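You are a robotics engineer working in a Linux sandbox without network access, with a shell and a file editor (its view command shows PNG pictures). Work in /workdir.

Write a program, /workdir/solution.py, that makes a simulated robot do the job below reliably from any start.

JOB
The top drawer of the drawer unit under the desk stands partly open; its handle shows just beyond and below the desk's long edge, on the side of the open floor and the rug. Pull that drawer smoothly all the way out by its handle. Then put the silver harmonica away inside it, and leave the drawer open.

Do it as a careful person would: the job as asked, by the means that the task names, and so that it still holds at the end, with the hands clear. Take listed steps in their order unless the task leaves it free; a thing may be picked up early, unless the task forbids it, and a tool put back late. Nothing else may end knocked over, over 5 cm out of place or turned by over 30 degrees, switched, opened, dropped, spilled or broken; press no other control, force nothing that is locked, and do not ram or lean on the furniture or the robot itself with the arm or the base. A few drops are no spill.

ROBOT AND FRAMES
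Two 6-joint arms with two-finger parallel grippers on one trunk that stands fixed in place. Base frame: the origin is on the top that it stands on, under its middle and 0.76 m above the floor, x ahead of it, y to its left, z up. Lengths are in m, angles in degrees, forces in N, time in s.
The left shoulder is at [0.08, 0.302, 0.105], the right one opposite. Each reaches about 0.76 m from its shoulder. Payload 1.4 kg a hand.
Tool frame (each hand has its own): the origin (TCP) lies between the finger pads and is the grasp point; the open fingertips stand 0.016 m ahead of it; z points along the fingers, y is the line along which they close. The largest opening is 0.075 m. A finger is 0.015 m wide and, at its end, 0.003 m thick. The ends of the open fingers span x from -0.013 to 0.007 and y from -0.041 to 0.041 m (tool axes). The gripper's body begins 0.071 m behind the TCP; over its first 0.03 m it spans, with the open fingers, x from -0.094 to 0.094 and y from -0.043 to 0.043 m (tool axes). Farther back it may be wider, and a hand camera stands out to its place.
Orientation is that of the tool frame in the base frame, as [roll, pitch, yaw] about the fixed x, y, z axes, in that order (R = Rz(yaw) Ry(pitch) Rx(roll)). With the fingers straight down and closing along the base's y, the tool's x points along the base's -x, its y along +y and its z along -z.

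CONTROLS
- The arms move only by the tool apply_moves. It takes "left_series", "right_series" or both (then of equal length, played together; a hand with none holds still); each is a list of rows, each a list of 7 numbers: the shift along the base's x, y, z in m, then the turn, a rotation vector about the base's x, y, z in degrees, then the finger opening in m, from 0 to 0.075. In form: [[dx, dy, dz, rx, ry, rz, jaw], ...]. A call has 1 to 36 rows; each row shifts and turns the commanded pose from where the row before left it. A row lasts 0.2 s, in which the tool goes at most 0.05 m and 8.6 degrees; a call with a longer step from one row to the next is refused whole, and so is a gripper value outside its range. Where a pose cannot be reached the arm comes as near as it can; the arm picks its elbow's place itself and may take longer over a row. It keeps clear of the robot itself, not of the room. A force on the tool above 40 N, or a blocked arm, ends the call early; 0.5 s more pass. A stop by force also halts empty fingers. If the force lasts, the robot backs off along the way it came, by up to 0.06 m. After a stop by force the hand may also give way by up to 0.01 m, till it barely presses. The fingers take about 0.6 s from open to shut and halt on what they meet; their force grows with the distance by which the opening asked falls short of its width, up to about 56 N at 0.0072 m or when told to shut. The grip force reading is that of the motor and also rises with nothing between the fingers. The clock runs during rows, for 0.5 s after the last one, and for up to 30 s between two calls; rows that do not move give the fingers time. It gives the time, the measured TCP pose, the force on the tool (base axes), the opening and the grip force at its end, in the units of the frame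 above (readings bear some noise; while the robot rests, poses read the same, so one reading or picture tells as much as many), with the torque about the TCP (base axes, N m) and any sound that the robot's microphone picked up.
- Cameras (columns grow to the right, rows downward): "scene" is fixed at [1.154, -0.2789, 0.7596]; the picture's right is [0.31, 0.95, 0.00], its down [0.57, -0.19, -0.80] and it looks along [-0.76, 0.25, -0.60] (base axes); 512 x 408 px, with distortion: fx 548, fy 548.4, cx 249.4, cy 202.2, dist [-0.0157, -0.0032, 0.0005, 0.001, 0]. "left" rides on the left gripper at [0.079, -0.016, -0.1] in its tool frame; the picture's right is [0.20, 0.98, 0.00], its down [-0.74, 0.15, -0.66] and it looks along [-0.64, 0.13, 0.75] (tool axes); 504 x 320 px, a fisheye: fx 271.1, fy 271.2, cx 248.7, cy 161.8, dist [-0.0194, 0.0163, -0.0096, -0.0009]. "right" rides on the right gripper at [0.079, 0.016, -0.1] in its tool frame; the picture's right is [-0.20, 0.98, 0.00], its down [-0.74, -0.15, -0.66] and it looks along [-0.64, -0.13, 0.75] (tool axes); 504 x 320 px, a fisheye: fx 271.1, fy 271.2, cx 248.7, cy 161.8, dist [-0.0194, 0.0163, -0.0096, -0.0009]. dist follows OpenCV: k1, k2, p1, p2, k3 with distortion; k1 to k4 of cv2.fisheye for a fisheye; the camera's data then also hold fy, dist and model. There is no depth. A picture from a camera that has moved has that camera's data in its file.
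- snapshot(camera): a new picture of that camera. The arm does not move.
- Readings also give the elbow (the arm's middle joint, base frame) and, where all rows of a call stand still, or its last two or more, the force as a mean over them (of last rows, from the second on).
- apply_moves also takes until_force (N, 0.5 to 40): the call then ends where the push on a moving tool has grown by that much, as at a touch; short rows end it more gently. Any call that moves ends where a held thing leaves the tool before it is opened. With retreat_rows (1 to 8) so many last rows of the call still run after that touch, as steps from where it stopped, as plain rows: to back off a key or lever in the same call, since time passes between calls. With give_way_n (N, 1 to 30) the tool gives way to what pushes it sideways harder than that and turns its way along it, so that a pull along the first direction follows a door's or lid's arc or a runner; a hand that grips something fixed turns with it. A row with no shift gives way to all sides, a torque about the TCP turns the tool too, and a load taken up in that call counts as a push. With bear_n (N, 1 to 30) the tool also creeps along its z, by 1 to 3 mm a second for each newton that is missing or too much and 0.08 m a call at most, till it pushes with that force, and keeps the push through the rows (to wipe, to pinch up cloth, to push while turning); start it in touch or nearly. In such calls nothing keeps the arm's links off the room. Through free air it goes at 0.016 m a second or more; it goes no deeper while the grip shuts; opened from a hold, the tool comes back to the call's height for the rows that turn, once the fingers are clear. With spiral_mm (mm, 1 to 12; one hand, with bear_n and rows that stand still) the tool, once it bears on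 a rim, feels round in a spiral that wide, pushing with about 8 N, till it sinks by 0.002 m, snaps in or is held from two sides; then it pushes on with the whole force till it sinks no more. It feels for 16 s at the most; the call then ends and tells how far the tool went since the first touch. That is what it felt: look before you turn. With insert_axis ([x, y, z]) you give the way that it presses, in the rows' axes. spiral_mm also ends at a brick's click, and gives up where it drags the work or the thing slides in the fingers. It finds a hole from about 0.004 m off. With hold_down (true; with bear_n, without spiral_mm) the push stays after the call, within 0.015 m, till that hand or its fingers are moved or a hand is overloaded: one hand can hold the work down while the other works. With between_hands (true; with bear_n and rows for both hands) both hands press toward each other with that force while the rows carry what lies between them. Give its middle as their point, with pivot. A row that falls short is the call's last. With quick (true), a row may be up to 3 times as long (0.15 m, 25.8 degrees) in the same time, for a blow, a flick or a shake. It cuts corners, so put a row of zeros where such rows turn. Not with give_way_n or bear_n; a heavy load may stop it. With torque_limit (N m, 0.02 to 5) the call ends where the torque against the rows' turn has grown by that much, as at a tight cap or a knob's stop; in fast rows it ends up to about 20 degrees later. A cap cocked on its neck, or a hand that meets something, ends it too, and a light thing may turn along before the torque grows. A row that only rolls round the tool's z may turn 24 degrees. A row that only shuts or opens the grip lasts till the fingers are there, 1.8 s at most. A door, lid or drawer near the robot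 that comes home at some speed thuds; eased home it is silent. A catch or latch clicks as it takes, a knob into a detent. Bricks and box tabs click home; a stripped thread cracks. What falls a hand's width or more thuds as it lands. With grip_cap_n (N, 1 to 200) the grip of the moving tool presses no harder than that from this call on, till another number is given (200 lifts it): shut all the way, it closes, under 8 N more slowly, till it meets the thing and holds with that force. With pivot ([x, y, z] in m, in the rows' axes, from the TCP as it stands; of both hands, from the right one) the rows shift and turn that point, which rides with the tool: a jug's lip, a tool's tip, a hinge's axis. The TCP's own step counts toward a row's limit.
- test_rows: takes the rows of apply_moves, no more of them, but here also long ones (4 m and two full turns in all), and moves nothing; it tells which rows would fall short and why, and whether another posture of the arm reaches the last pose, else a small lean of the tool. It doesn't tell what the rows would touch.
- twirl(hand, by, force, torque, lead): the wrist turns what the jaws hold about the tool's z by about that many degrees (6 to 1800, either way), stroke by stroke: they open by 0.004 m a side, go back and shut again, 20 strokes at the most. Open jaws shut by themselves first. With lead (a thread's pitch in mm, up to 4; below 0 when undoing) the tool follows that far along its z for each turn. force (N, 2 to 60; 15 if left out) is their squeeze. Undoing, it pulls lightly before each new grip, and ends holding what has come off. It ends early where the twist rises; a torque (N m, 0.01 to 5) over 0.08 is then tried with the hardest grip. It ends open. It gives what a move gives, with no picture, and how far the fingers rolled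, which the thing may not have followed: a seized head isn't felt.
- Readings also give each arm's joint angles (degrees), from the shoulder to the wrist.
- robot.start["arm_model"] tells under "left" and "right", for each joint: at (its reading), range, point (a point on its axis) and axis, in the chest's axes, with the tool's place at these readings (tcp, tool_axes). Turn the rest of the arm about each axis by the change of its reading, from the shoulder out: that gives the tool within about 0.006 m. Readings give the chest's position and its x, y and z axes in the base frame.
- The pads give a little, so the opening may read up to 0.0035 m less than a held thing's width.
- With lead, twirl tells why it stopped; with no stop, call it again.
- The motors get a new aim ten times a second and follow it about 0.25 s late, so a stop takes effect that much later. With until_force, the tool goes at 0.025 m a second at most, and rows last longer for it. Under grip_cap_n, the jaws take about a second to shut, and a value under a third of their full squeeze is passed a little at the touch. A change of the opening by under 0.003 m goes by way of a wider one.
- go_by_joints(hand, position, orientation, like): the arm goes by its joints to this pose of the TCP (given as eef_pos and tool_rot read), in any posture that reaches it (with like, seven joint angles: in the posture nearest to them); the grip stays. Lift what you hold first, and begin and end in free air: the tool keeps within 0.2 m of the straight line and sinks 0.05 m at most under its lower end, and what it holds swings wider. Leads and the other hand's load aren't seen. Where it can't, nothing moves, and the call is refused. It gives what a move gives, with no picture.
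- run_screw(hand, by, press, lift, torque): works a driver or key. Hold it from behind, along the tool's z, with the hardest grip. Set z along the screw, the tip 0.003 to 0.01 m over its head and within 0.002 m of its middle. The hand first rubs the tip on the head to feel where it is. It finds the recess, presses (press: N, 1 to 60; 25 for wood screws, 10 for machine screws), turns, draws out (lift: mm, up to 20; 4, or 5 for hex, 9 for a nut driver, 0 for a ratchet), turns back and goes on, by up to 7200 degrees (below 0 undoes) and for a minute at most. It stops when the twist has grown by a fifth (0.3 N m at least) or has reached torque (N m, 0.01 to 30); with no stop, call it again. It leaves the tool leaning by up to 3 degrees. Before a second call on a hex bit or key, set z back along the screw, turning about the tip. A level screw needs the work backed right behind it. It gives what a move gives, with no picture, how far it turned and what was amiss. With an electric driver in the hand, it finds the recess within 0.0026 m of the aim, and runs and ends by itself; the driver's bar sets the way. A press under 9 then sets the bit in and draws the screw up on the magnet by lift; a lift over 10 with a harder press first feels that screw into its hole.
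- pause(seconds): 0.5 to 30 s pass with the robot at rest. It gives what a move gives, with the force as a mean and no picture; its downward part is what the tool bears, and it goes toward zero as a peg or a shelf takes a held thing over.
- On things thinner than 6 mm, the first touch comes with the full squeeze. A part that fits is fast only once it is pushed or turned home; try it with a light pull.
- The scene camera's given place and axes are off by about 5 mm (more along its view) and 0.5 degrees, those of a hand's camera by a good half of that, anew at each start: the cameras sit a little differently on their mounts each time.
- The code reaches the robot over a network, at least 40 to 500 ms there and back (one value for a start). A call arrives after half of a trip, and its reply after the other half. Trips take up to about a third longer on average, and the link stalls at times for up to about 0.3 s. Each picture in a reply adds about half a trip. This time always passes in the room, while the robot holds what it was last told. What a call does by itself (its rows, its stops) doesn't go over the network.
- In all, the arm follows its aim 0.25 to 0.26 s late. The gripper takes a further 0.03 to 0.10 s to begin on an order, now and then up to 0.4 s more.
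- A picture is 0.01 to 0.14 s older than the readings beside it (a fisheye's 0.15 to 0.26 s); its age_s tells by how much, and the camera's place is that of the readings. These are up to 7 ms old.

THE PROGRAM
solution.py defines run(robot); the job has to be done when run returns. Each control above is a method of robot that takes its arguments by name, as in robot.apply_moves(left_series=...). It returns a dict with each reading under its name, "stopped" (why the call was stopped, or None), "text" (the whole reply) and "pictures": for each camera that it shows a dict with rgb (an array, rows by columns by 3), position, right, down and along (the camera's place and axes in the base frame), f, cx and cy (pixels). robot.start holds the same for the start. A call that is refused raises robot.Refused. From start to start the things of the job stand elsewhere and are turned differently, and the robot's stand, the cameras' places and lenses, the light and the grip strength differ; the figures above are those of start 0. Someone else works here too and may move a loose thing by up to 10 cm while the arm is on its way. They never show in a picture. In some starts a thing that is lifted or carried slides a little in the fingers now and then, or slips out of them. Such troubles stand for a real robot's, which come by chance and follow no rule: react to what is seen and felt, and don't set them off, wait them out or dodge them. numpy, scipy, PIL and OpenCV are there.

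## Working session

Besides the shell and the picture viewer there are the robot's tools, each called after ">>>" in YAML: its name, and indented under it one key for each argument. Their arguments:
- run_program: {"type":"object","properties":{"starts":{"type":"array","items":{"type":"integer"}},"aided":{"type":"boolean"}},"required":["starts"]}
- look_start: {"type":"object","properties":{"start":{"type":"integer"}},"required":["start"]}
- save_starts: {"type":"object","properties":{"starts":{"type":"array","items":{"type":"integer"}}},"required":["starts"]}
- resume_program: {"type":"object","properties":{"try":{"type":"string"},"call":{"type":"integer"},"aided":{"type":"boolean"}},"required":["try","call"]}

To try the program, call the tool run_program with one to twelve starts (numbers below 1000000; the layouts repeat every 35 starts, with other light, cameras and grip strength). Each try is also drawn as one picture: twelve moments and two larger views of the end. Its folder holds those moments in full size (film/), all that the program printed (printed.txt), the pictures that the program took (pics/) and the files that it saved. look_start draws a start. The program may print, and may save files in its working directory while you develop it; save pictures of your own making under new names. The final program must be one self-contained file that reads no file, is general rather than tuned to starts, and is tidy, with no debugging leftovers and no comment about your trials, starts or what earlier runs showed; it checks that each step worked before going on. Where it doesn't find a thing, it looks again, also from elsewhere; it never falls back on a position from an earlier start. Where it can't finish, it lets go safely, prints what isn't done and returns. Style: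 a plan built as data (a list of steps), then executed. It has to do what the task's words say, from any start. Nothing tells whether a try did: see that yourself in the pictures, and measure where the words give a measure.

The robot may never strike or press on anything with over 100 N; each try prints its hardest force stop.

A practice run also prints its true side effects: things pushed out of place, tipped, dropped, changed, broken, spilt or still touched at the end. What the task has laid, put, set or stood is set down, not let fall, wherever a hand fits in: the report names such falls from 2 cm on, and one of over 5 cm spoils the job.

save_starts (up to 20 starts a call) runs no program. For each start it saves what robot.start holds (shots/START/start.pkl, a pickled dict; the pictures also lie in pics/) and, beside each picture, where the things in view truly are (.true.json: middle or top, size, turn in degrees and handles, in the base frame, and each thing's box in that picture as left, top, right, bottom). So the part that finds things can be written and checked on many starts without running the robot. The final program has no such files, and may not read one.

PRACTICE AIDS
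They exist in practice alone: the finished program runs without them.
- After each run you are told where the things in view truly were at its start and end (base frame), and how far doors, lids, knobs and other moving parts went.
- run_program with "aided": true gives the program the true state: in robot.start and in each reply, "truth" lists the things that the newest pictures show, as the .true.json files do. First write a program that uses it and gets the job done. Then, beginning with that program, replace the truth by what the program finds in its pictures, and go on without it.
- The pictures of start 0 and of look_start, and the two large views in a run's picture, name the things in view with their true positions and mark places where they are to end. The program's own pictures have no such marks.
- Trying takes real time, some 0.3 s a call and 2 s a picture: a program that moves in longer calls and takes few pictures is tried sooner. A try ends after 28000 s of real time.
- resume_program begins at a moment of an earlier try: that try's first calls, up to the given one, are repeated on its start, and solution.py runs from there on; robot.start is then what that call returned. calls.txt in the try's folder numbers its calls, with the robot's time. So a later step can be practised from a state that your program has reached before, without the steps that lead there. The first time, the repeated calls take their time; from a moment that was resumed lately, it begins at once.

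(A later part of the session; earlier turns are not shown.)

View /workdir/dev/sheet0.png

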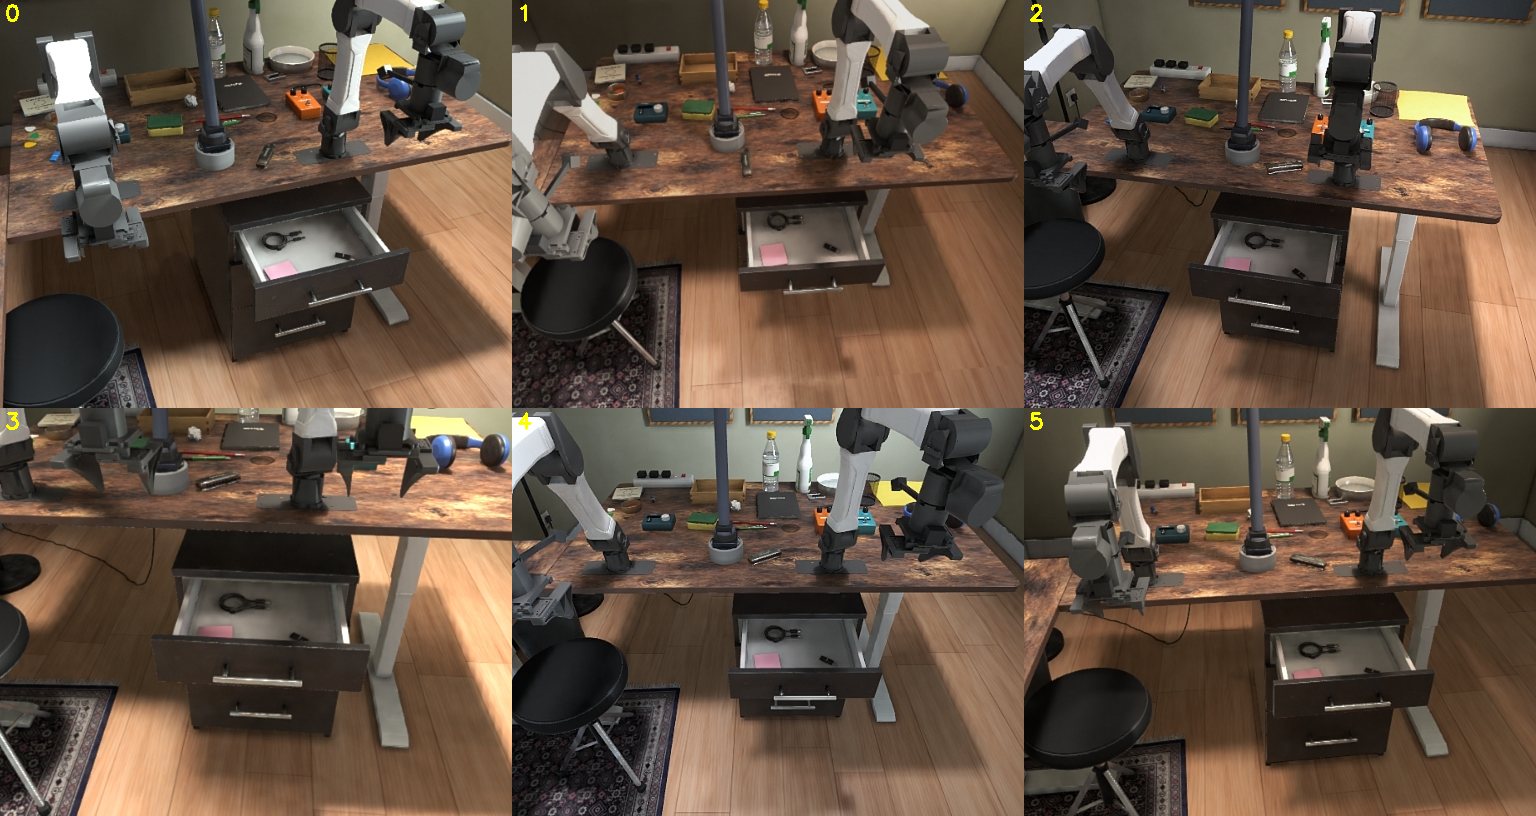

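View /workdir/dev/sheet1.png

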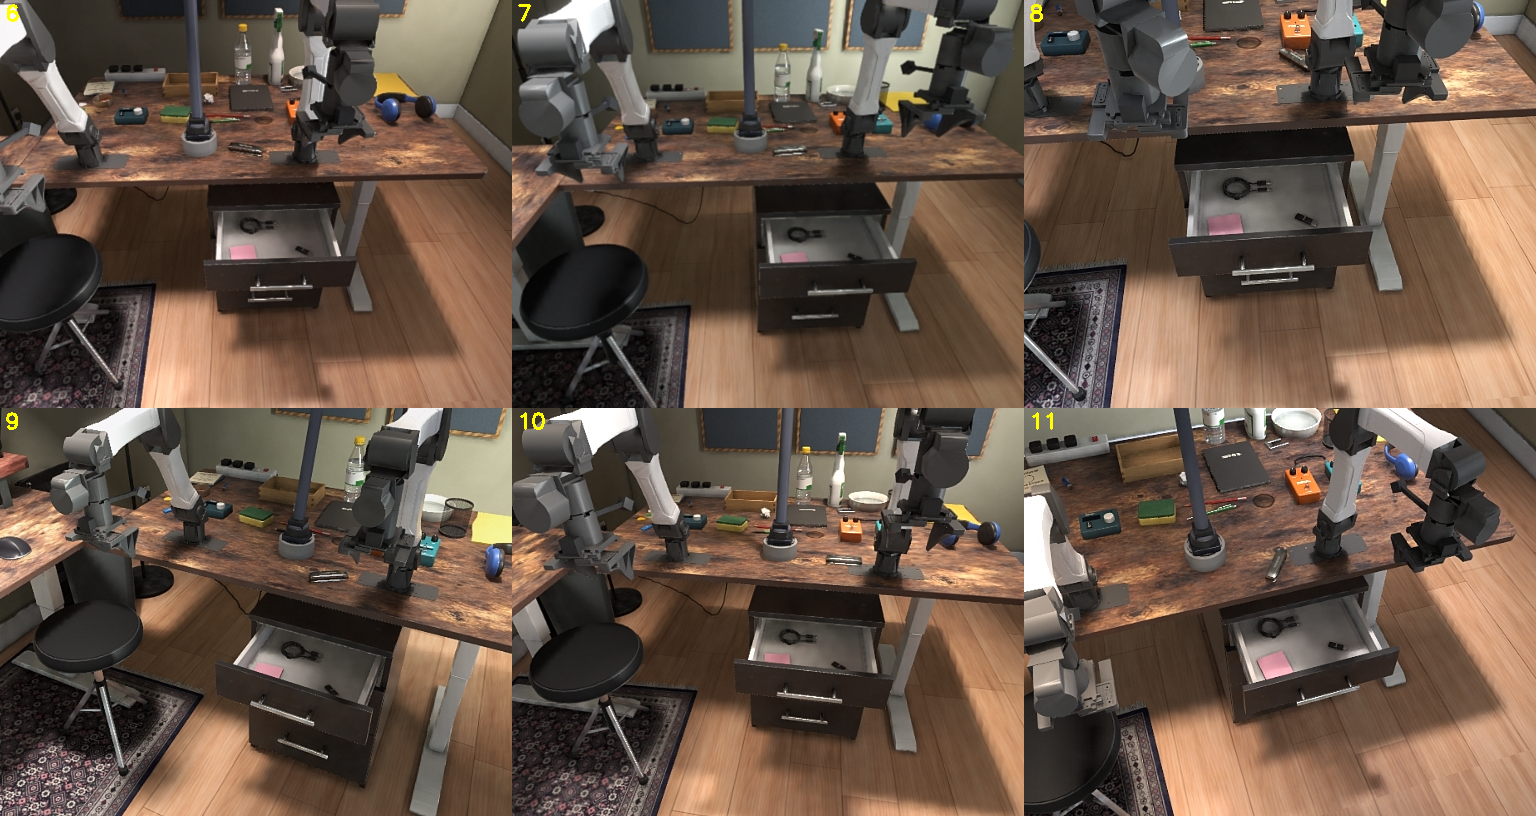

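View /workdir/dev/sheet2.png

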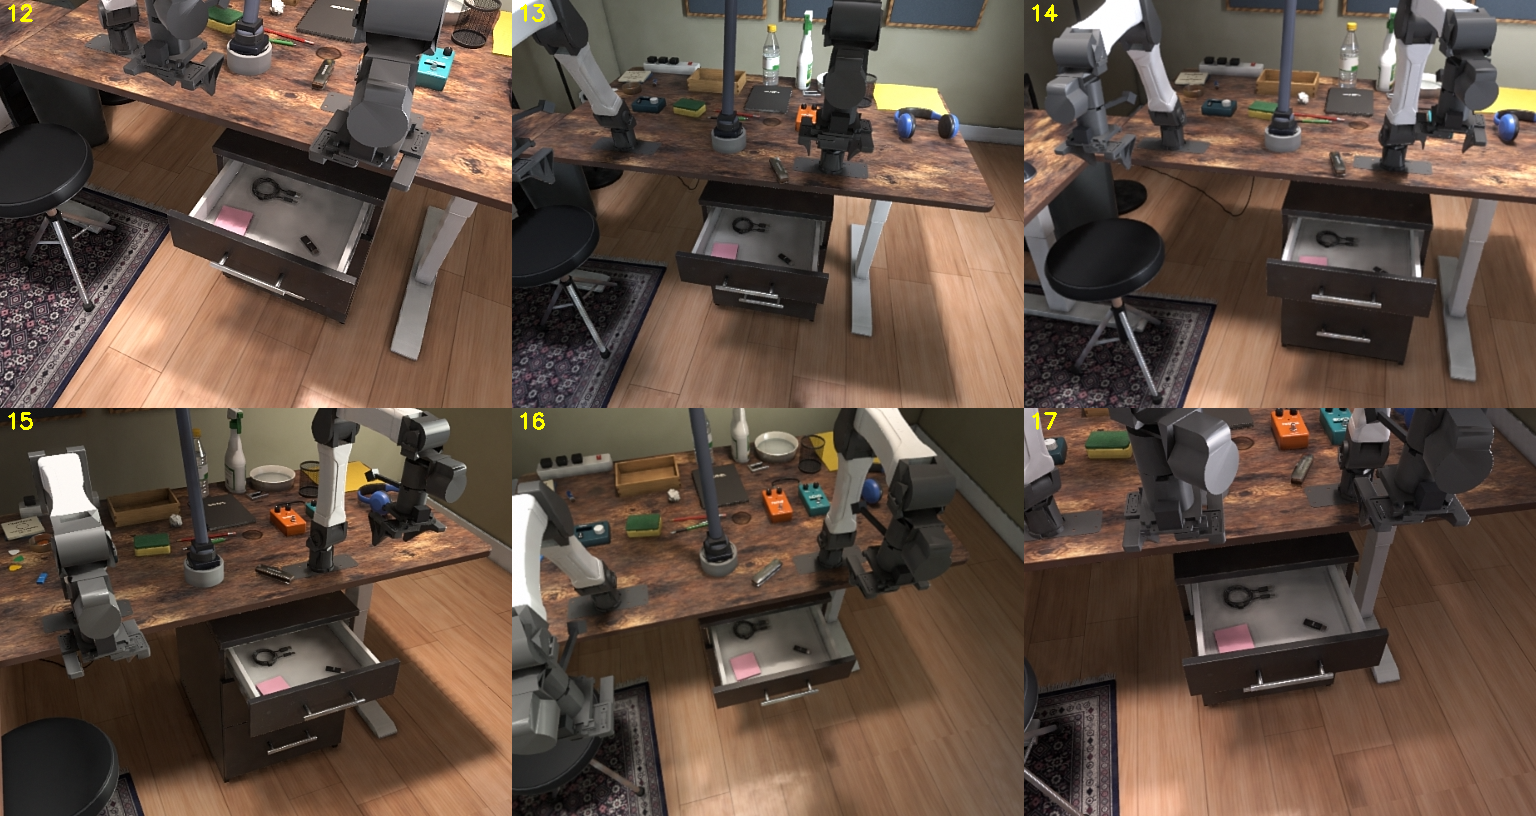

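View /workdir/dev/sheet3.png

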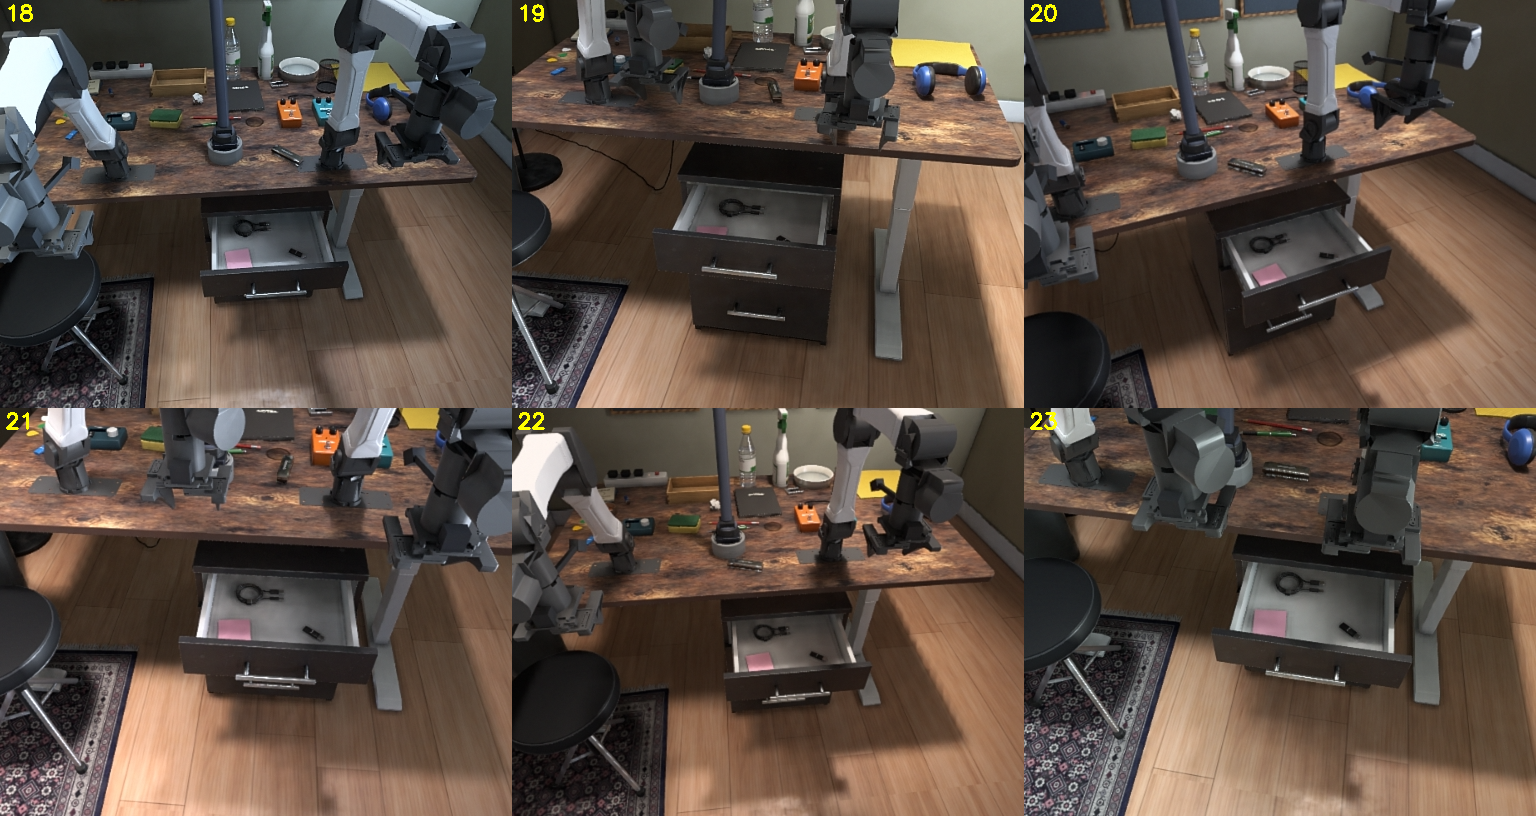

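```bash
cd /workdir && cat > dev/kin.py <<'E'
import numpy as np, cv2
from scipy.spatial.transform import Rotation as Rot

def rot(axis, deg):
    a=np.asarray(axis,float); return Rot.from_rotvec(a/np.linalg.norm(a)*np.radians(deg)).as_matrix()

class Arm:
    J=[0,1,3,4,5,6]
    def __init__(s, start, hand):
        m=start['arm_model'][hand]
        c=np.array(start['chest position'])
        s.at=np.array(m['at'])[s.J]; s.rng=np.array(m['range'])[s.J]
        s.pt=np.array(m['point'])[s.J]+c; s.ax=np.array(m['axis'])[s.J]
        s.ax/=np.linalg.norm(s.ax,axis=1)[:,None]
        s.tcp=np.array(m['tcp'])+c
        s.R0=Rot.from_matrix(np.array(m['tool_axes']).T).as_matrix()
    def fk(s,q):
        R=np.eye(3); t=np.zeros(3); P=[]; A=[]
        for i in range(6):
            P.append(R@s.pt[i]+t); A.append(R@s.ax[i])
            r=cv2.Rodrigues(s.ax[i]*np.radians(q[i]-s.at[i]))[0]
            t=t+R@(s.pt[i]-r@s.pt[i]); R=R@r
        return R@s.tcp+t, R@s.R0, np.array(P), np.array(A)
    def ik(s,p,R,q0,it=60):
        q=np.array(q0,float)
        for _ in range(it):
            x,Q,P,A=s.fk(q)
            e=np.r_[p-x,0.2*cv2.Rodrigues(R@Q.T)[0].ravel()]
            if np.linalg.norm(e)<1e-4: break
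            Jm=np.vstack([np.cross(A,x-P).T,0.2*A.T])
            d=np.degrees(Jm.T@np.linalg.solve(Jm@Jm.T+1e-4*np.eye(6),e))
            d*=min(1,20/np.abs(d).max())
            q=np.clip(q+d,s.rng[:,0],s.rng[:,1])
        return q,np.linalg.norm(e)
E
cat > dev/t1.py <<'E'
import sys; sys.path.insert(0,'dev')
from kin import *
import pickle
np.set_printoptions(precision=3,suppress=True,linewidth=150)
st=pickle.load(open('shots/0/start.pkl','rb'))
a=Arm(st,'left')
D=np.diag([-1.,1,-1])
for yaw in (90,-90,0):
  for x,y in((0.328,0.22),(0.328,0.12),(0.573,0.22),(0.573,0.12),(0.623,0.22),(0.623,0.12)):
    for tilt in range(0,45,2):
        R=rot([0,1,0],-tilt)@rot([0,0,1],yaw)@D
        q,e=a.ik(np.array([x,y,-0.244]),R,[0,70,60,50,90,yaw],200)
        if e<1e-3: print(yaw,x,y,'tilt',tilt,q,a.fk(q)[2][2]); break
    else: print(yaw,x,y,'none')
E
python3 dev/t1.py
python3 - <<'E'
from PIL import Image
ims=[Image.open('/workdir/shots/3/pics/000_scene.png').crop((0,0,512,130)).resize((1536,390),Image.LANCZOS),
Image.open('/workdir/shots/12/pics/000_scene.png').crop((100,0,460,200)).resize((1080,600),Image.LANCZOS),
Image.open('/workdir/shots/20/pics/000_scene.png').crop((320,0,472,200)).resize((456,600),Image.LANCZOS)]
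o=Image.new('RGB',(1536,990)); o.paste(ims[0],(0,0)); o.paste(ims[1],(0,390)); o.paste(ims[2],(1080,390)); o.save('/workdir/dev/v.png')
E
```

```text
90 0.328 0.22 tilt 0 [  7.648  57.511 129.92   -7.437  90.004  97.644] [0.301 0.268 0.247]
90 0.328 0.12 tilt 0 [ 26.901  58.675 122.47   -1.151  90.004 116.898] [0.279 0.189 0.242]
90 0.573 0.22 tilt 0 [ 4.014 91.315 36.513 52.161 90.004 94.011] [0.343 0.28  0.099]
90 0.573 0.12 tilt 2 [ 15.01   97.301  23.881  56.867  90.523 105.   ] [0.332 0.227 0.072]
90 0.623 0.22 tilt 10 [ 3.856 98.531 22.148 49.322 90.674 93.797] [0.34  0.281 0.066]
90 0.623 0.12 tilt 14 [ 14.582 100.856  18.122  47.432  93.497 104.166] [0.33  0.23  0.056]
-90 0.328 0.22 tilt 0 [ 24.827  58.42  123.816  -2.24   90.006 -65.176] [0.282 0.197 0.243]
-90 0.328 0.12 tilt 0 [ 39.89   61.932 109.377   8.687  90.006 -50.114] [0.254 0.138 0.229]
-90 0.573 0.22 tilt 2 [ 13.737  94.542  29.677  53.825  90.48  -76.276] [0.335 0.233 0.084]
-90 0.573 0.12 tilt 10 [ 24.83   97.456  24.348  49.09   94.186 -65.509] [0.316 0.182 0.071]
-90 0.623 0.22 tilt 14 [ 13.343  96.707  26.775  42.859  93.204 -77.047] [0.335 0.235 0.074]
-90 0.623 0.12 tilt 24 [ 24.332  97.493  28.221  32.188  99.651 -67.561] [0.317 0.184 0.071]
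0 0.328 0.22 tilt 0 [ 14.385  59.916 116.859   3.22   90.005  14.382] [0.301 0.238 0.238]
0 0.328 0.12 tilt 0 [ 29.985  62.883 106.216  10.895  90.005  29.982] [0.281 0.173 0.226]
0 0.573 0.22 tilt 10 [ 8.628 94.299 29.181 46.619 91.497  8.495] [0.34  0.258 0.085]
0 0.573 0.12 tilt 16 [19.463 94.66  28.636 41.552 95.273 18.758] [0.327 0.206 0.084]
0 0.623 0.22 tilt 22 [ 8.407 95.    28.894 34.308 93.144  7.799] [0.34  0.259 0.082]
0 0.623 0.12 tilt 28 [18.969 97.389 25.262 30.635 98.781 16.878] [0.327 0.208 0.071]
```

View /workdir/dev/v.png

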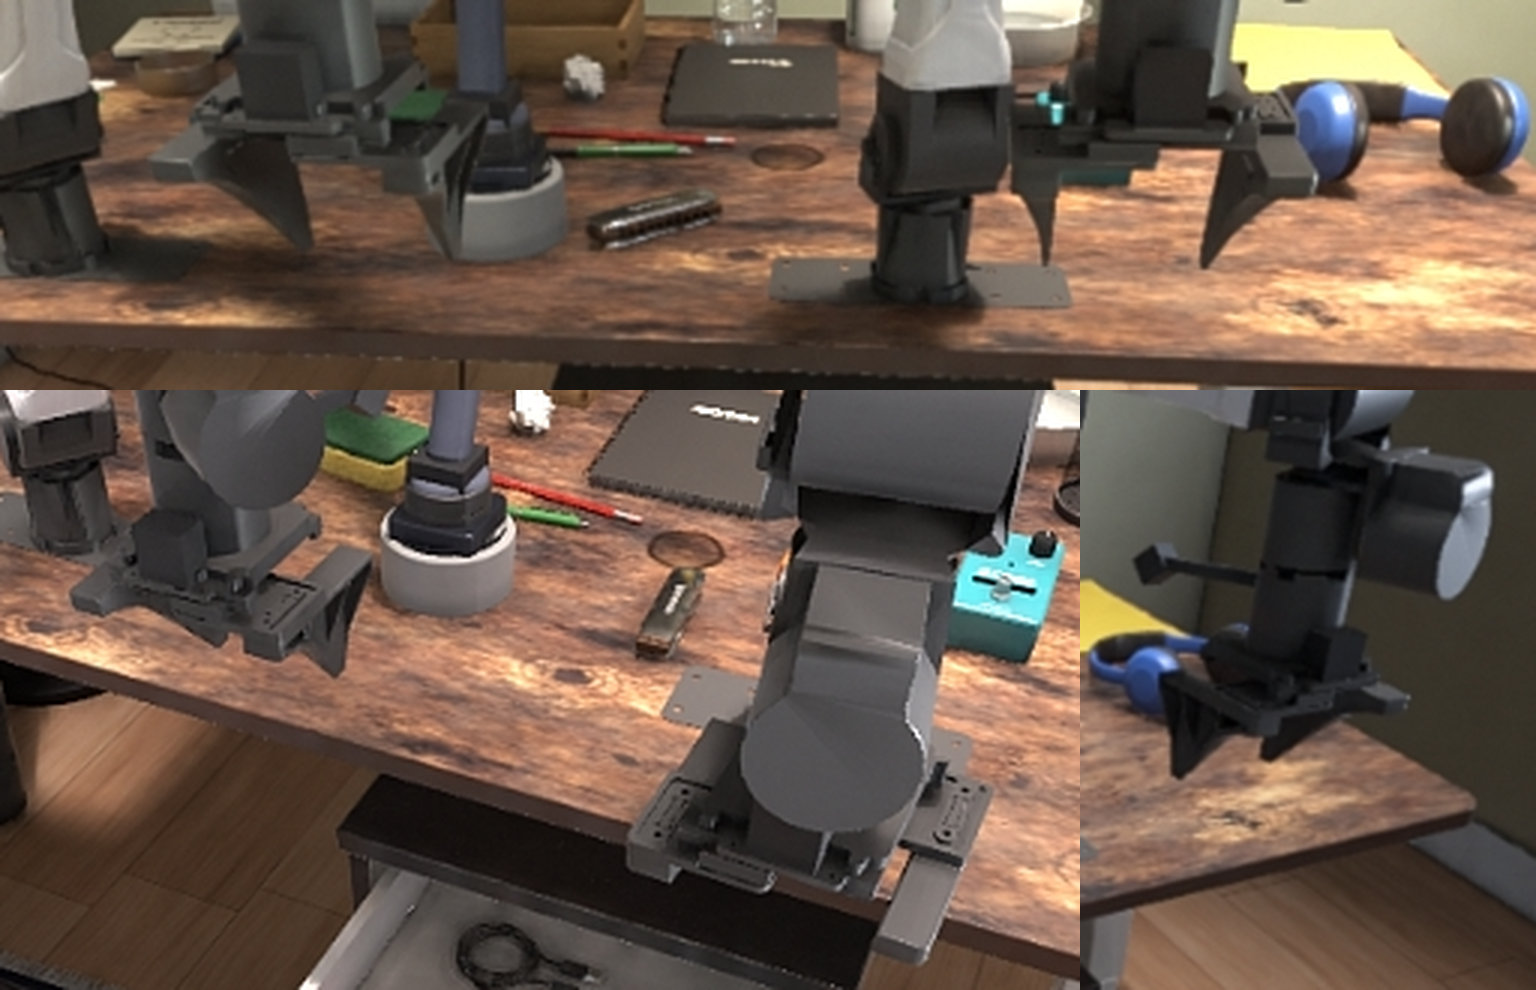

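```bash
cd /workdir && cat > dev/base.py <<'E'
import pickle, time
np.set_printoptions(precision=4,suppress=True,linewidth=170)
D=np.diag([-1.,1,-1])
def pose(r,h): return np.array(r[h+'_eef_pos']), Rot.from_euler('xyz',r[h+'_tool_rot'],degrees=True).as_matrix()
def rpy(R): return Rot.from_matrix(R).as_euler('xyz',degrees=True).tolist()
class Rig:
    def __init__(s,robot):
        s.robot=robot; s.r=robot.start; s.log=[]
        s.cmd={h:pose(s.r,h) for h in('left','right')}
        s.jaw={h:min(0.075,s.r[h+'_grip_width']) for h in('left','right')}
    def show(s,tag,h):
        r=s.r; p,R=pose(r,h)
        print(tag,h,'t',r['time'],'p',p,'err',(p-s.cmd[h][0])*1000,'rerr',np.degrees(Rot.from_matrix(R@s.cmd[h][1].T).as_rotvec()).round(1),'F',r[h+'_wrist_force'],'w',r[h+'_grip_width'],r[h+'_grip_force'],'q',r[h+'_joint angles'],r['stopped'])
    def move(s,h,p,R=None,jaw=None,step=0.03,tag='move',**k):
        p0,R0=s.cmd[h]; p=np.array(p,float)
        if R is None: R=R0
        if jaw is not None: s.jaw[h]=jaw
        rv=np.degrees(Rot.from_matrix(R@R0.T).as_rotvec())
        n=max(1,int(np.ceil(max(np.linalg.norm(p-p0)/step,np.linalg.norm(rv)/8))))
        rows=[[*((p-p0)/n),*(rv/n),s.jaw[h]]]*n
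        for i in range(0,n,36):
            s.r=s.robot.apply_moves(**{h+'_series':[list(map(float,x)) for x in rows[i:i+36]]},**k)
        s.cmd[h]=(p,R); s.show(tag,h); return s.r
    def snap(s,c,tag):
        r=s.robot.snapshot(camera=c)
        pickle.dump((s.r,r),open(f'{tag}.pkl','wb'))
        cv2.imwrite(f'{tag}.png',r['pictures'][c]['rgb'][:,:,::-1])
        return r
E
cat > dev/e1.py <<'E'
def run(robot):
    g=Rig(robot)
    T={t['name']:t for t in robot.start['truth']}
    h=np.array(T['top pedestal drawer']['handles'][0])
    R=rot([0,0,1],90)@D
    g.move('left',[h[0]+0.03,h[1],0.1],R)
    print(g.r['text']); print(g.r.keys(), g.r['pictures'].keys())
    g.move('left',h+[0,0,0.15],R); g.snap('left','a0')
    g.move('left',h+[0,0,0.08],R,jaw=0.03); g.snap('left','a1')
    R2=rot([0,0,1],90)@D
    g.move('right',[0.38,-0.1,0.1],R2)
    g.move('right',[0.33,-0.03,-0.15],R2); g.snap('right','a2')
    g.move('right',[0.33,0.0,-0.2],rot([1,0,0],20)@R2); g.snap('right','a3')
    g.move('left',h+[0,0,0.04],R,jaw=0.03); r=g.snap('left','a4'); g.snap('right','a5'); g.snap('scene','a6')
    print(r['text']); print(r.keys())
E
cat dev/kin.py dev/base.py dev/e1.py > solution.py
```

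```text
(no output)
```

>>> run_program:
  starts: [0]
  aided: true

```text
start 0: the program ran to its end; ended at 15 s after 14 calls; force stops 0; side effects: pedestal drawer3 is still touched; pedestal drawer3 was not taken as far as it goes; picture: runs/003_start0/film.png
truly, at the start (base frame, m): top pedestal drawer middle [0.087, 0.22, -0.257], slid to 0.21 (shut 0.0, open 0.455); harmonica middle [0.036, 0.125, 0.011], turned -35.0 degrees; top pedestal drawer inside top [0.027, 0.22, -0.27], turned 90.0 degrees; forward arrow key middle [0.435, -0.614, 0.009], slid to -0.0 (shut 0.0, open 0.002); down arrow key middle [0.453, -0.613, 0.009], slid to -0.0 (shut 0.0, open 0.002); back arrow key middle [0.471, -0.611, 0.009], slid to -0.0 (shut 0.0, open 0.002); menu key middle [0.49, -0.61, 0.009], slid to -0.0 (shut 0.0, open 0.002); second alt key middle [0.51, -0.608, 0.009], slid to -0.0 (shut 0.0, open 0.002); second shift key middle [0.443, -0.632, 0.01], slid to -0.0 (shut 0.0, open 0.002); up arrow key middle [0.468, -0.63, 0.01], slid to -0.0 (shut 0.0, open 0.002); slash key middle [0.487, -0.628, 0.01], slid to -0.0 (shut 0.0, open 0.002); full stop key middle [0.505, -0.627, 0.01], slid to -0.0 (shut 0.0, open 0.002); comma key middle [0.523, -0.626, 0.01], slid to -0.0 (shut 0.0, open 0.002); space key middle [0.57, -0.604, 0.009], slid to -0.0 (shut 0.0, open 0.002); computer mouse middle [0.303, -0.643, 0.023], turned -172.0 degrees; enter key middle [0.449, -0.65, 0.012], slid to -0.0 (shut 0.0, open 0.002)
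truly, at the end (base frame, m): top pedestal drawer middle [0.087, 0.22, -0.257], slid to 0.2099 (shut 0.0, open 0.455); harmonica middle [0.036, 0.125, 0.011], turned -35.0 degrees; top pedestal drawer inside top [0.027, 0.22, -0.27], turned 90.0 degrees; sticky notes middle [0.192, 0.12, -0.265], turned 96.0 degrees; memory stick middle [0.178, 0.307, -0.266], turned 145.0 degrees; coiled cable middle [0.059, 0.167, -0.263], turned 92.0 degrees; block battery middle [-0.101, 0.263, -0.245], turned 85.0 degrees
truly, parts that move: top pedestal drawer slides from 0 (shut) to 455 (open) mm: 210 at the start, 209.9 to 210 on the way, 209.9 at the end; forward arrow key slides from 0 (shut) to 2 (open) mm: -0 at the start, -0 to -0 on the way, -0 at the end; down arrow key slides from 0 (shut) to 2 (open) mm: -0 at the start, -0 to -0 on the way, -0 at the end; back arrow key slides from 0 (shut) to 2 (open) mm: -0 at the start, -0 to -0 on the way, -0 at the end; menu key slides from 0 (shut) to 2 (open) mm: -0 at the start, -0 to -0 on the way, -0 at the end; second alt key slides from 0 (shut) to 2 (open) mm: -0 at the start, -0 to -0 on the way, -0 at the end; second shift key slides from 0 (shut) to 2 (open) mm: -0 at the start, -0 to -0 on the way, -0 at the end; up arrow key slides from 0 (shut) to 2 (open) mm: -0 at the start, -0 to -0 on the way, -0 at the end
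move left t 3.0 p [0.3577 0.2201 0.1015] err [-0.3  0.1  1.5] rerr [-0.1  0.1 -0.5] F [-1.7, 0.2, -0.3] w 0.0751 0.0 q [6.8, 6.5, 0.0, 103.1, 70.5, 89.9, 96.3] None
time: 3.0
left_eef_pos: [0.3577, 0.2201, 0.1015]
left_tool_rot: [179.9, -0.1, -90.5]
left_wrist_force: [-1.7, 0.2, -0.3]
left_wrist_torque: [0.0, 0.02, 0.0]
left_grip_width: 0.0751
left_grip_force: 0.0
left_joint angles: [6.8, 6.5, 0.0, 103.1, 70.5, 89.9, 96.3]
left_elbow: [0.1117, 0.2946, 0.3667]
right_eef_pos: [0.3983, -0.2974, 0.131]
right_tool_rot: [179.7, 0.1, 179.7]
right_wrist_force: [-0.5, 1.6, -0.1]
right_wrist_torque: [0.01, 0.04, 0.01]
right_grip_width: 0.075
right_grip_force: 0.0
right_joint angles: [0.2, 24.9, 0.0, 72.8, 82.2, 89.7, 0.5]
right_elbow: [0.1908, -0.2979, 0.3437]
left joints allow a turn about the tool's z of: [230.0, -20.0]
chest position: [0.0, 0.0, 0.1052]
chest axes: [[1.0, 0.0, 0.0], [0.0, 1.0, 0.0], [0.0, 0.0, 1.0]]
dict_keys(['stopped', 'text', 'time', 'left_eef_pos', 'left_tool_rot', 'left_wrist_force', 'left_wrist_torque', 'left_grip_width', 'left_grip_force', 'left_joint angles', 'left_elbow', 'right_eef_pos', 'right_tool_rot', 'right_wrist_force', 'right_wrist_torque', 'right_grip_width', 'right_grip_force', 'right_joint angles', 'right_elbow', "left joints allow a turn about the tool's z of", 'chest position', 'chest axes', 'truth', 'pictures']) dict_keys([])
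move left t 5.0 p [ 0.328   0.2197 -0.0918] err [ 0.  -0.3  2.2] rerr [-0.1  0.  -0.2] F [-0.1, 0.3, 0.6] w 0.0751 0.1 q [7.6, 22.0, 0.0, 134.8, 23.2, 89.9, 97.4] None
move left t 6.4 p [ 0.3261  0.2202 -0.1633] err [-1.9  0.2  0.7] rerr [-0.1  0.2 -0.2] F [-1.4, 0.3, 1.9] w 0.0294 0.1 q [7.6, 37.8, 0.0, 135.6, 6.8, 89.9, 97.4] None
move right t 9.7 p [ 0.3794 -0.1007  0.0996] err [-0.6 -0.7 -0.4] rerr [ 0.2 -0.  -0.6] F [-5.0, -3.8, -1.5] w 0.075 0.0 q [37.2, 29.3, 0.0, 73.5, 77.2, 89.9, -52.2] None
move right t 12.1 p [ 0.3292 -0.0307 -0.1501] err [-0.8 -0.7 -0.1] rerr [0.2 0.2 0.1] F [-1.8, -3.5, 2.2] w 0.075 0.0 q [49.2, 52.8, 0.0, 94.6, 32.6, 89.7, -40.9] None
move right t 13.6 p [ 0.3274 -0.008  -0.1941] err [-2.6 -8.   5.9] rerr [-1.8  1.1 -0.2] F [3.5, -6.8, 24.1] w 0.0747 0.1 q [46.2, 54.2, 0.0, 105.7, 7.5, 76.8, -42.0] None
move left t 14.8 p [ 0.3263  0.2203 -0.2032] err [-1.7  0.3  0.8] rerr [-0.1  0.3 -0.1] F [0.0, -0.6, 1.7] w 0.0294 0.0 q [7.5, 47.6, 0.0, 133.5, -0.8, 89.9, 97.4] None
taken
dict_keys(['stopped', 'text', 'taken', 'truth', 'pictures'])
```

```bash
cd /workdir && ls -R runs/003_start0 | head -60; cat runs/003_start0/calls.txt | cut -c1-150; cat > dev/tile.py <<'E'
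import sys,cv2,numpy as np
def tile(paths,cols=3,scale=1.0,out='/workdir/dev/v.png'):
    ims=[cv2.imread(p) if isinstance(p,str) else p for p in paths]
    ims=[cv2.resize(i,None,fx=scale,fy=scale,interpolation=cv2.INTER_CUBIC) for i in ims]
    H=max(i.shape[0] for i in ims); W=max(i.shape[1] for i in ims)
    rows=(len(ims)+cols-1)//cols
    o=np.zeros((rows*H,cols*W,3),np.uint8)
    for k,i in enumerate(ims): o[k//cols*H:k//cols*H+i.shape[0],k%cols*W:k%cols*W+i.shape[1]]=i
    cv2.imwrite(out,o)
if __name__=='__main__': tile(sys.argv[3:],int(sys.argv[1]),float(sys.argv[2]))
E
python3 dev/tile.py 2 1.5 $(find runs/003_start0 -name 'a[0-5].png' | sort)
```

```text
runs/003_start0:
a0.pkl
a0.png
a1.pkl
a1.png
a2.pkl
a2.png
a3.pkl
a3.png
a4.pkl
a4.png
a5.pkl
a5.png
a6.pkl
a6.png
calls.txt
film
film.png
pics
printed.txt
solution.py

runs/003_start0/film:
00_0s.png
01_0s.png
02_5s.png
03_5s.png
04_5s.png
05_12s.png
06_12s.png
07_15s.png
08_15s.png
09_15s.png
10_15s.png
11_15s.png

runs/003_start0/pics:
000_left.json
000_left.png
000_right.json
000_right.png
000_scene.json
000_scene.png
003_left.json
003_left.png
006_left.json
006_left.png
010_right.json
010_right.png
012_right.json
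012_right.png
014_left.json
014_left.png
015_right.json
015_right.png
016_scene.json
016_scene.png
1 3.0 s apply_moves
2 5.0 s apply_moves
3 5.1 s snapshot
4 6.4 s apply_moves
5 6.5 s snapshot
6 9.7 s apply_moves
7 12.1 s apply_moves
8 12.2 s snapshot
9 13.6 s apply_moves
10 13.7 s snapshot
11 14.8 s apply_moves
12 14.9 s snapshot
13 15.1 s snapshot
14 15.3 s snapshot
```

View /workdir/dev/v.png

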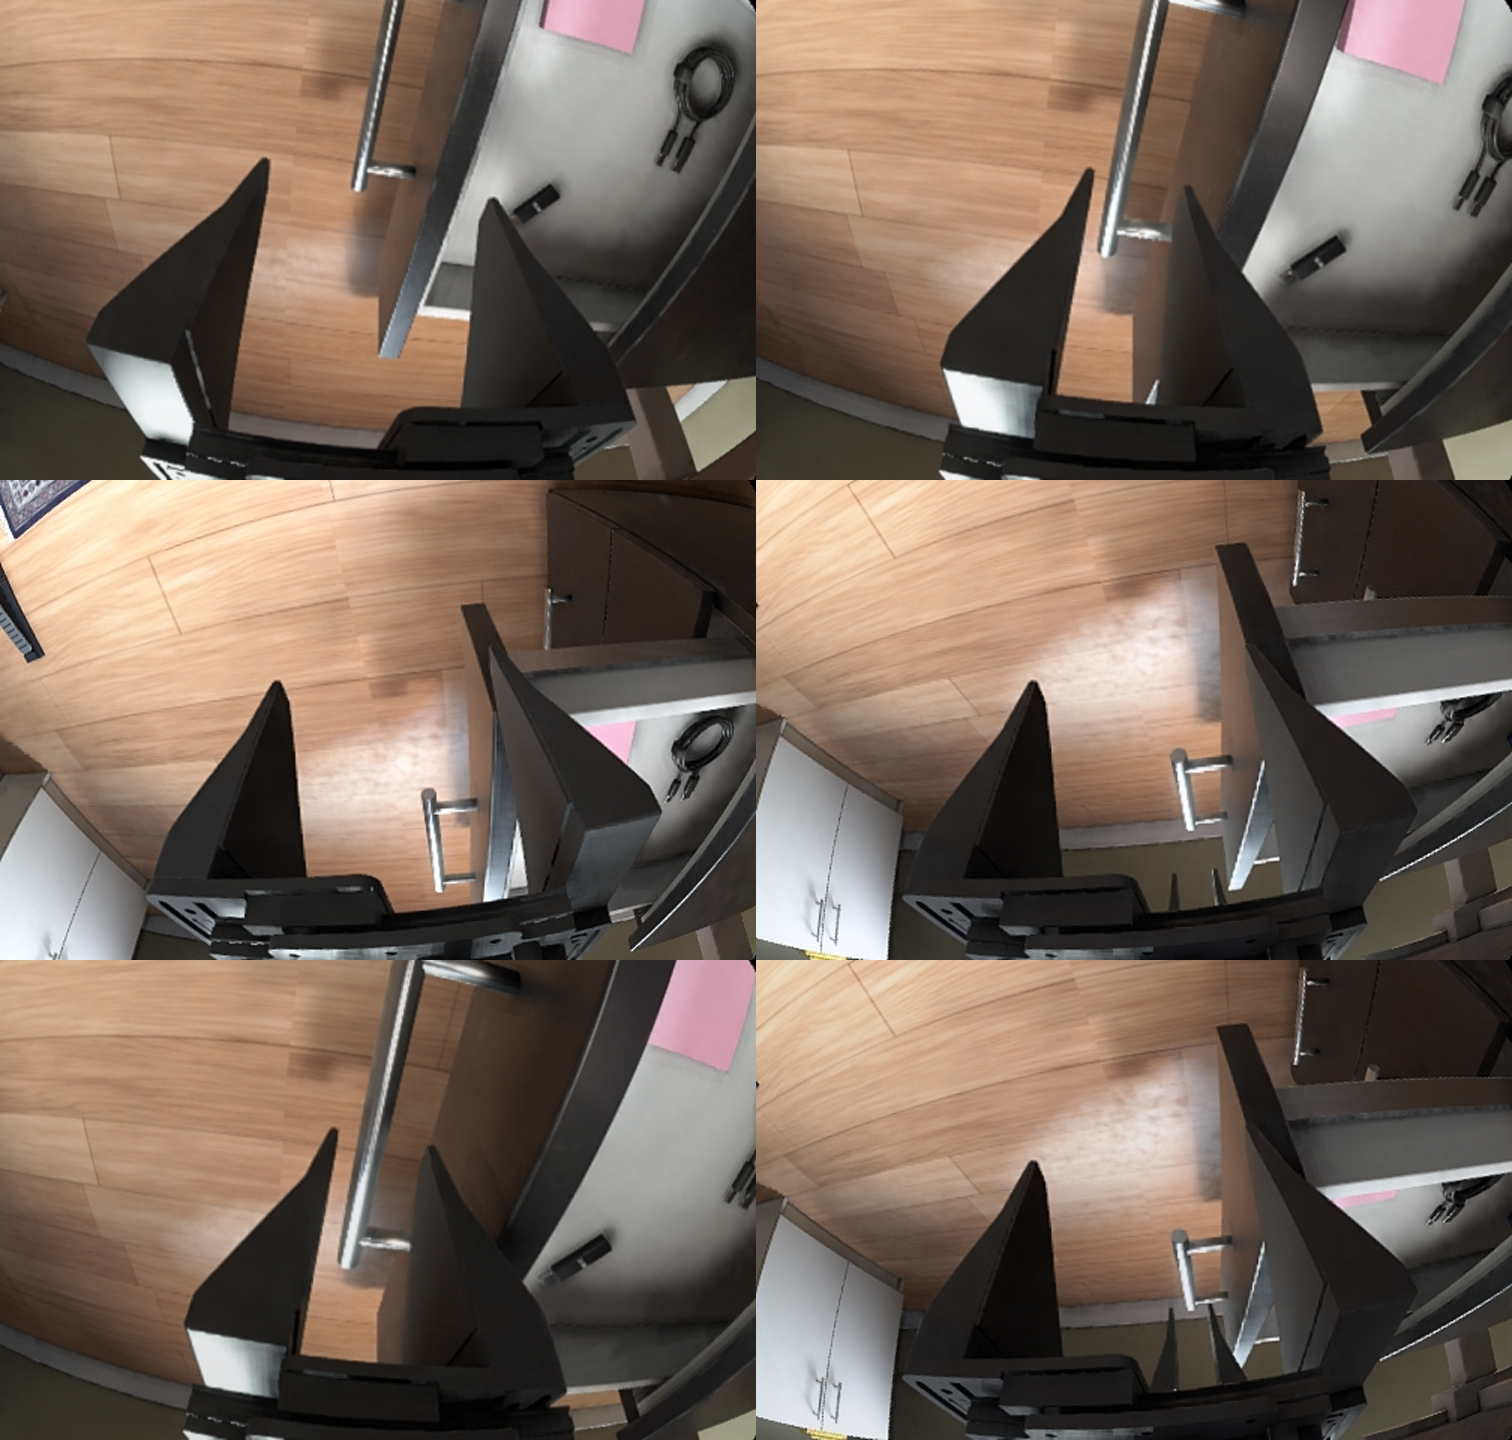

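```bash
cd /workdir && cat > dev/cam.py <<'E'
class Camera:
    def __init__(s, pic):
        s.rgb=pic['rgb']; s.pos=np.array(pic['position'],float)
        s.R=Rot.from_matrix(np.array([pic['right'],pic['down'],pic['along']],float).T).as_matrix()
        s.f=np.array([pic['f'],pic.get('fy',pic['f'])]); s.c=np.array([pic['cx'],pic['cy']])
        s.k=np.array(pic['dist'],float); s.fish=pic['model']=='fisheye'
    def project(s,P):
        c=(np.asarray(P,float)-s.pos)@s.R
        x,y,z=c[...,0],c[...,1],c[...,2]; k=s.k
        if s.fish:
            r=np.hypot(x,y)+1e-12; t=np.minimum(np.arctan2(r,z),1.45); u=t*t
            g=t*(1+u*(k[0]+u*(k[1]+u*(k[2]+u*k[3]))))/r
            a,b=x*g,y*g
        else:
            z=np.maximum(z,1e-3); x=x/z; y=y/z; u=x*x+y*y; g=1+u*(k[0]+u*(k[1]+u*k[4]))
            a=x*g+2*k[2]*x*y+k[3]*(u+2*x*x); b=y*g+k[2]*(u+2*y*y)+2*k[3]*x*y
        return np.stack([a,b],-1)*s.f+s.c
    def ray(s,uv):
        uv=np.asarray(uv,float); K=np.array([[s.f[0],0,s.c[0]],[0,s.f[1],s.c[1]],[0,0,1]])
        n=(cv2.fisheye.undistortPoints if s.fish else cv2.undistortPoints)(uv.reshape(-1,1,2),K,s.k).reshape(uv.shape)
        d=np.concatenate([n,np.ones(n.shape[:-1]+(1,))],-1)@s.R.T
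        return d/np.linalg.norm(d,axis=-1,keepdims=True)
    def on_plane(s,uv,v,axis=2):
        d=s.ray(uv); return s.pos+d*((v-s.pos[axis])/d[...,axis])[...,None]
E
cat > dev/lib.py <<'E'
import sys,json,glob
for f in('kin','base','cam'): exec(open(f'/workdir/dev/{f}.py').read())
from tile import tile
def start(s): return pickle.load(open(f'/workdir/shots/{s}/start.pkl','rb'))
def truth(s): return {t['name']:t for t in json.load(open(f'/workdir/shots/{s}/pics/000_scene.true.json'))['things']}
def ortho(cam,x0,x1,y0,y1,z,res=0.002):
    X,Y=np.meshgrid(np.arange(x0,x1,res),np.arange(y0,y1,res),indexing='ij')
    uv=cam.project(np.stack([X,Y,np.full_like(X,z)],-1)).astype(np.float32)
    return cv2.remap(cam.rgb,uv[...,0],uv[...,1],cv2.INTER_CUBIC)
E
cat > dev/t2.py <<'E'
from lib import *
# mean pictures in the drawer's own planes
acc={}
for s in range(25):
    c=Camera(start(s)['pictures']['scene']); h=np.array(truth(s)['top pedestal drawer']['handles'][0])
    A,B=np.meshgrid(np.arange(0.12,-0.12,-0.001),np.arange(-0.25,0.25,0.001),indexing='ij')
    for dx in(0,-0.025,-0.035):
        uv=c.project(h+np.stack([np.full_like(A,dx),B,A],-1)).astype(np.float32)
        acc.setdefault(('x',dx),[]).append(cv2.remap(c.rgb,uv[...,0],uv[...,1],cv2.INTER_CUBIC))
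    for dz in(0.04,0.05,0.06):
        uv=c.project(h+np.stack([-A-0.05,B,np.full_like(A,dz)],-1)).astype(np.float32)
        acc.setdefault(('z',dz),[]).append(cv2.remap(c.rgb,uv[...,0],uv[...,1],cv2.INTER_CUBIC))
ims=[np.clip(np.mean(v,0)*1.6,0,255).astype(np.uint8)[:,:,::-1].copy() for v in acc.values()]
for i,k in zip(ims,acc):
    cv2.putText(i,str(k),(5,15),0,0.5,(0,255,255),1)
    for r in range(0,240,20): cv2.line(i,(0,r),(8,r),(0,255,0)); cv2.line(i,(245,r),(255,r),(0,255,0))
tile([ims[k] for k in(0,3,1,4,2,5)],2,1.5)
E
cd dev && python3 t2.py
```

```text
(no output)
```

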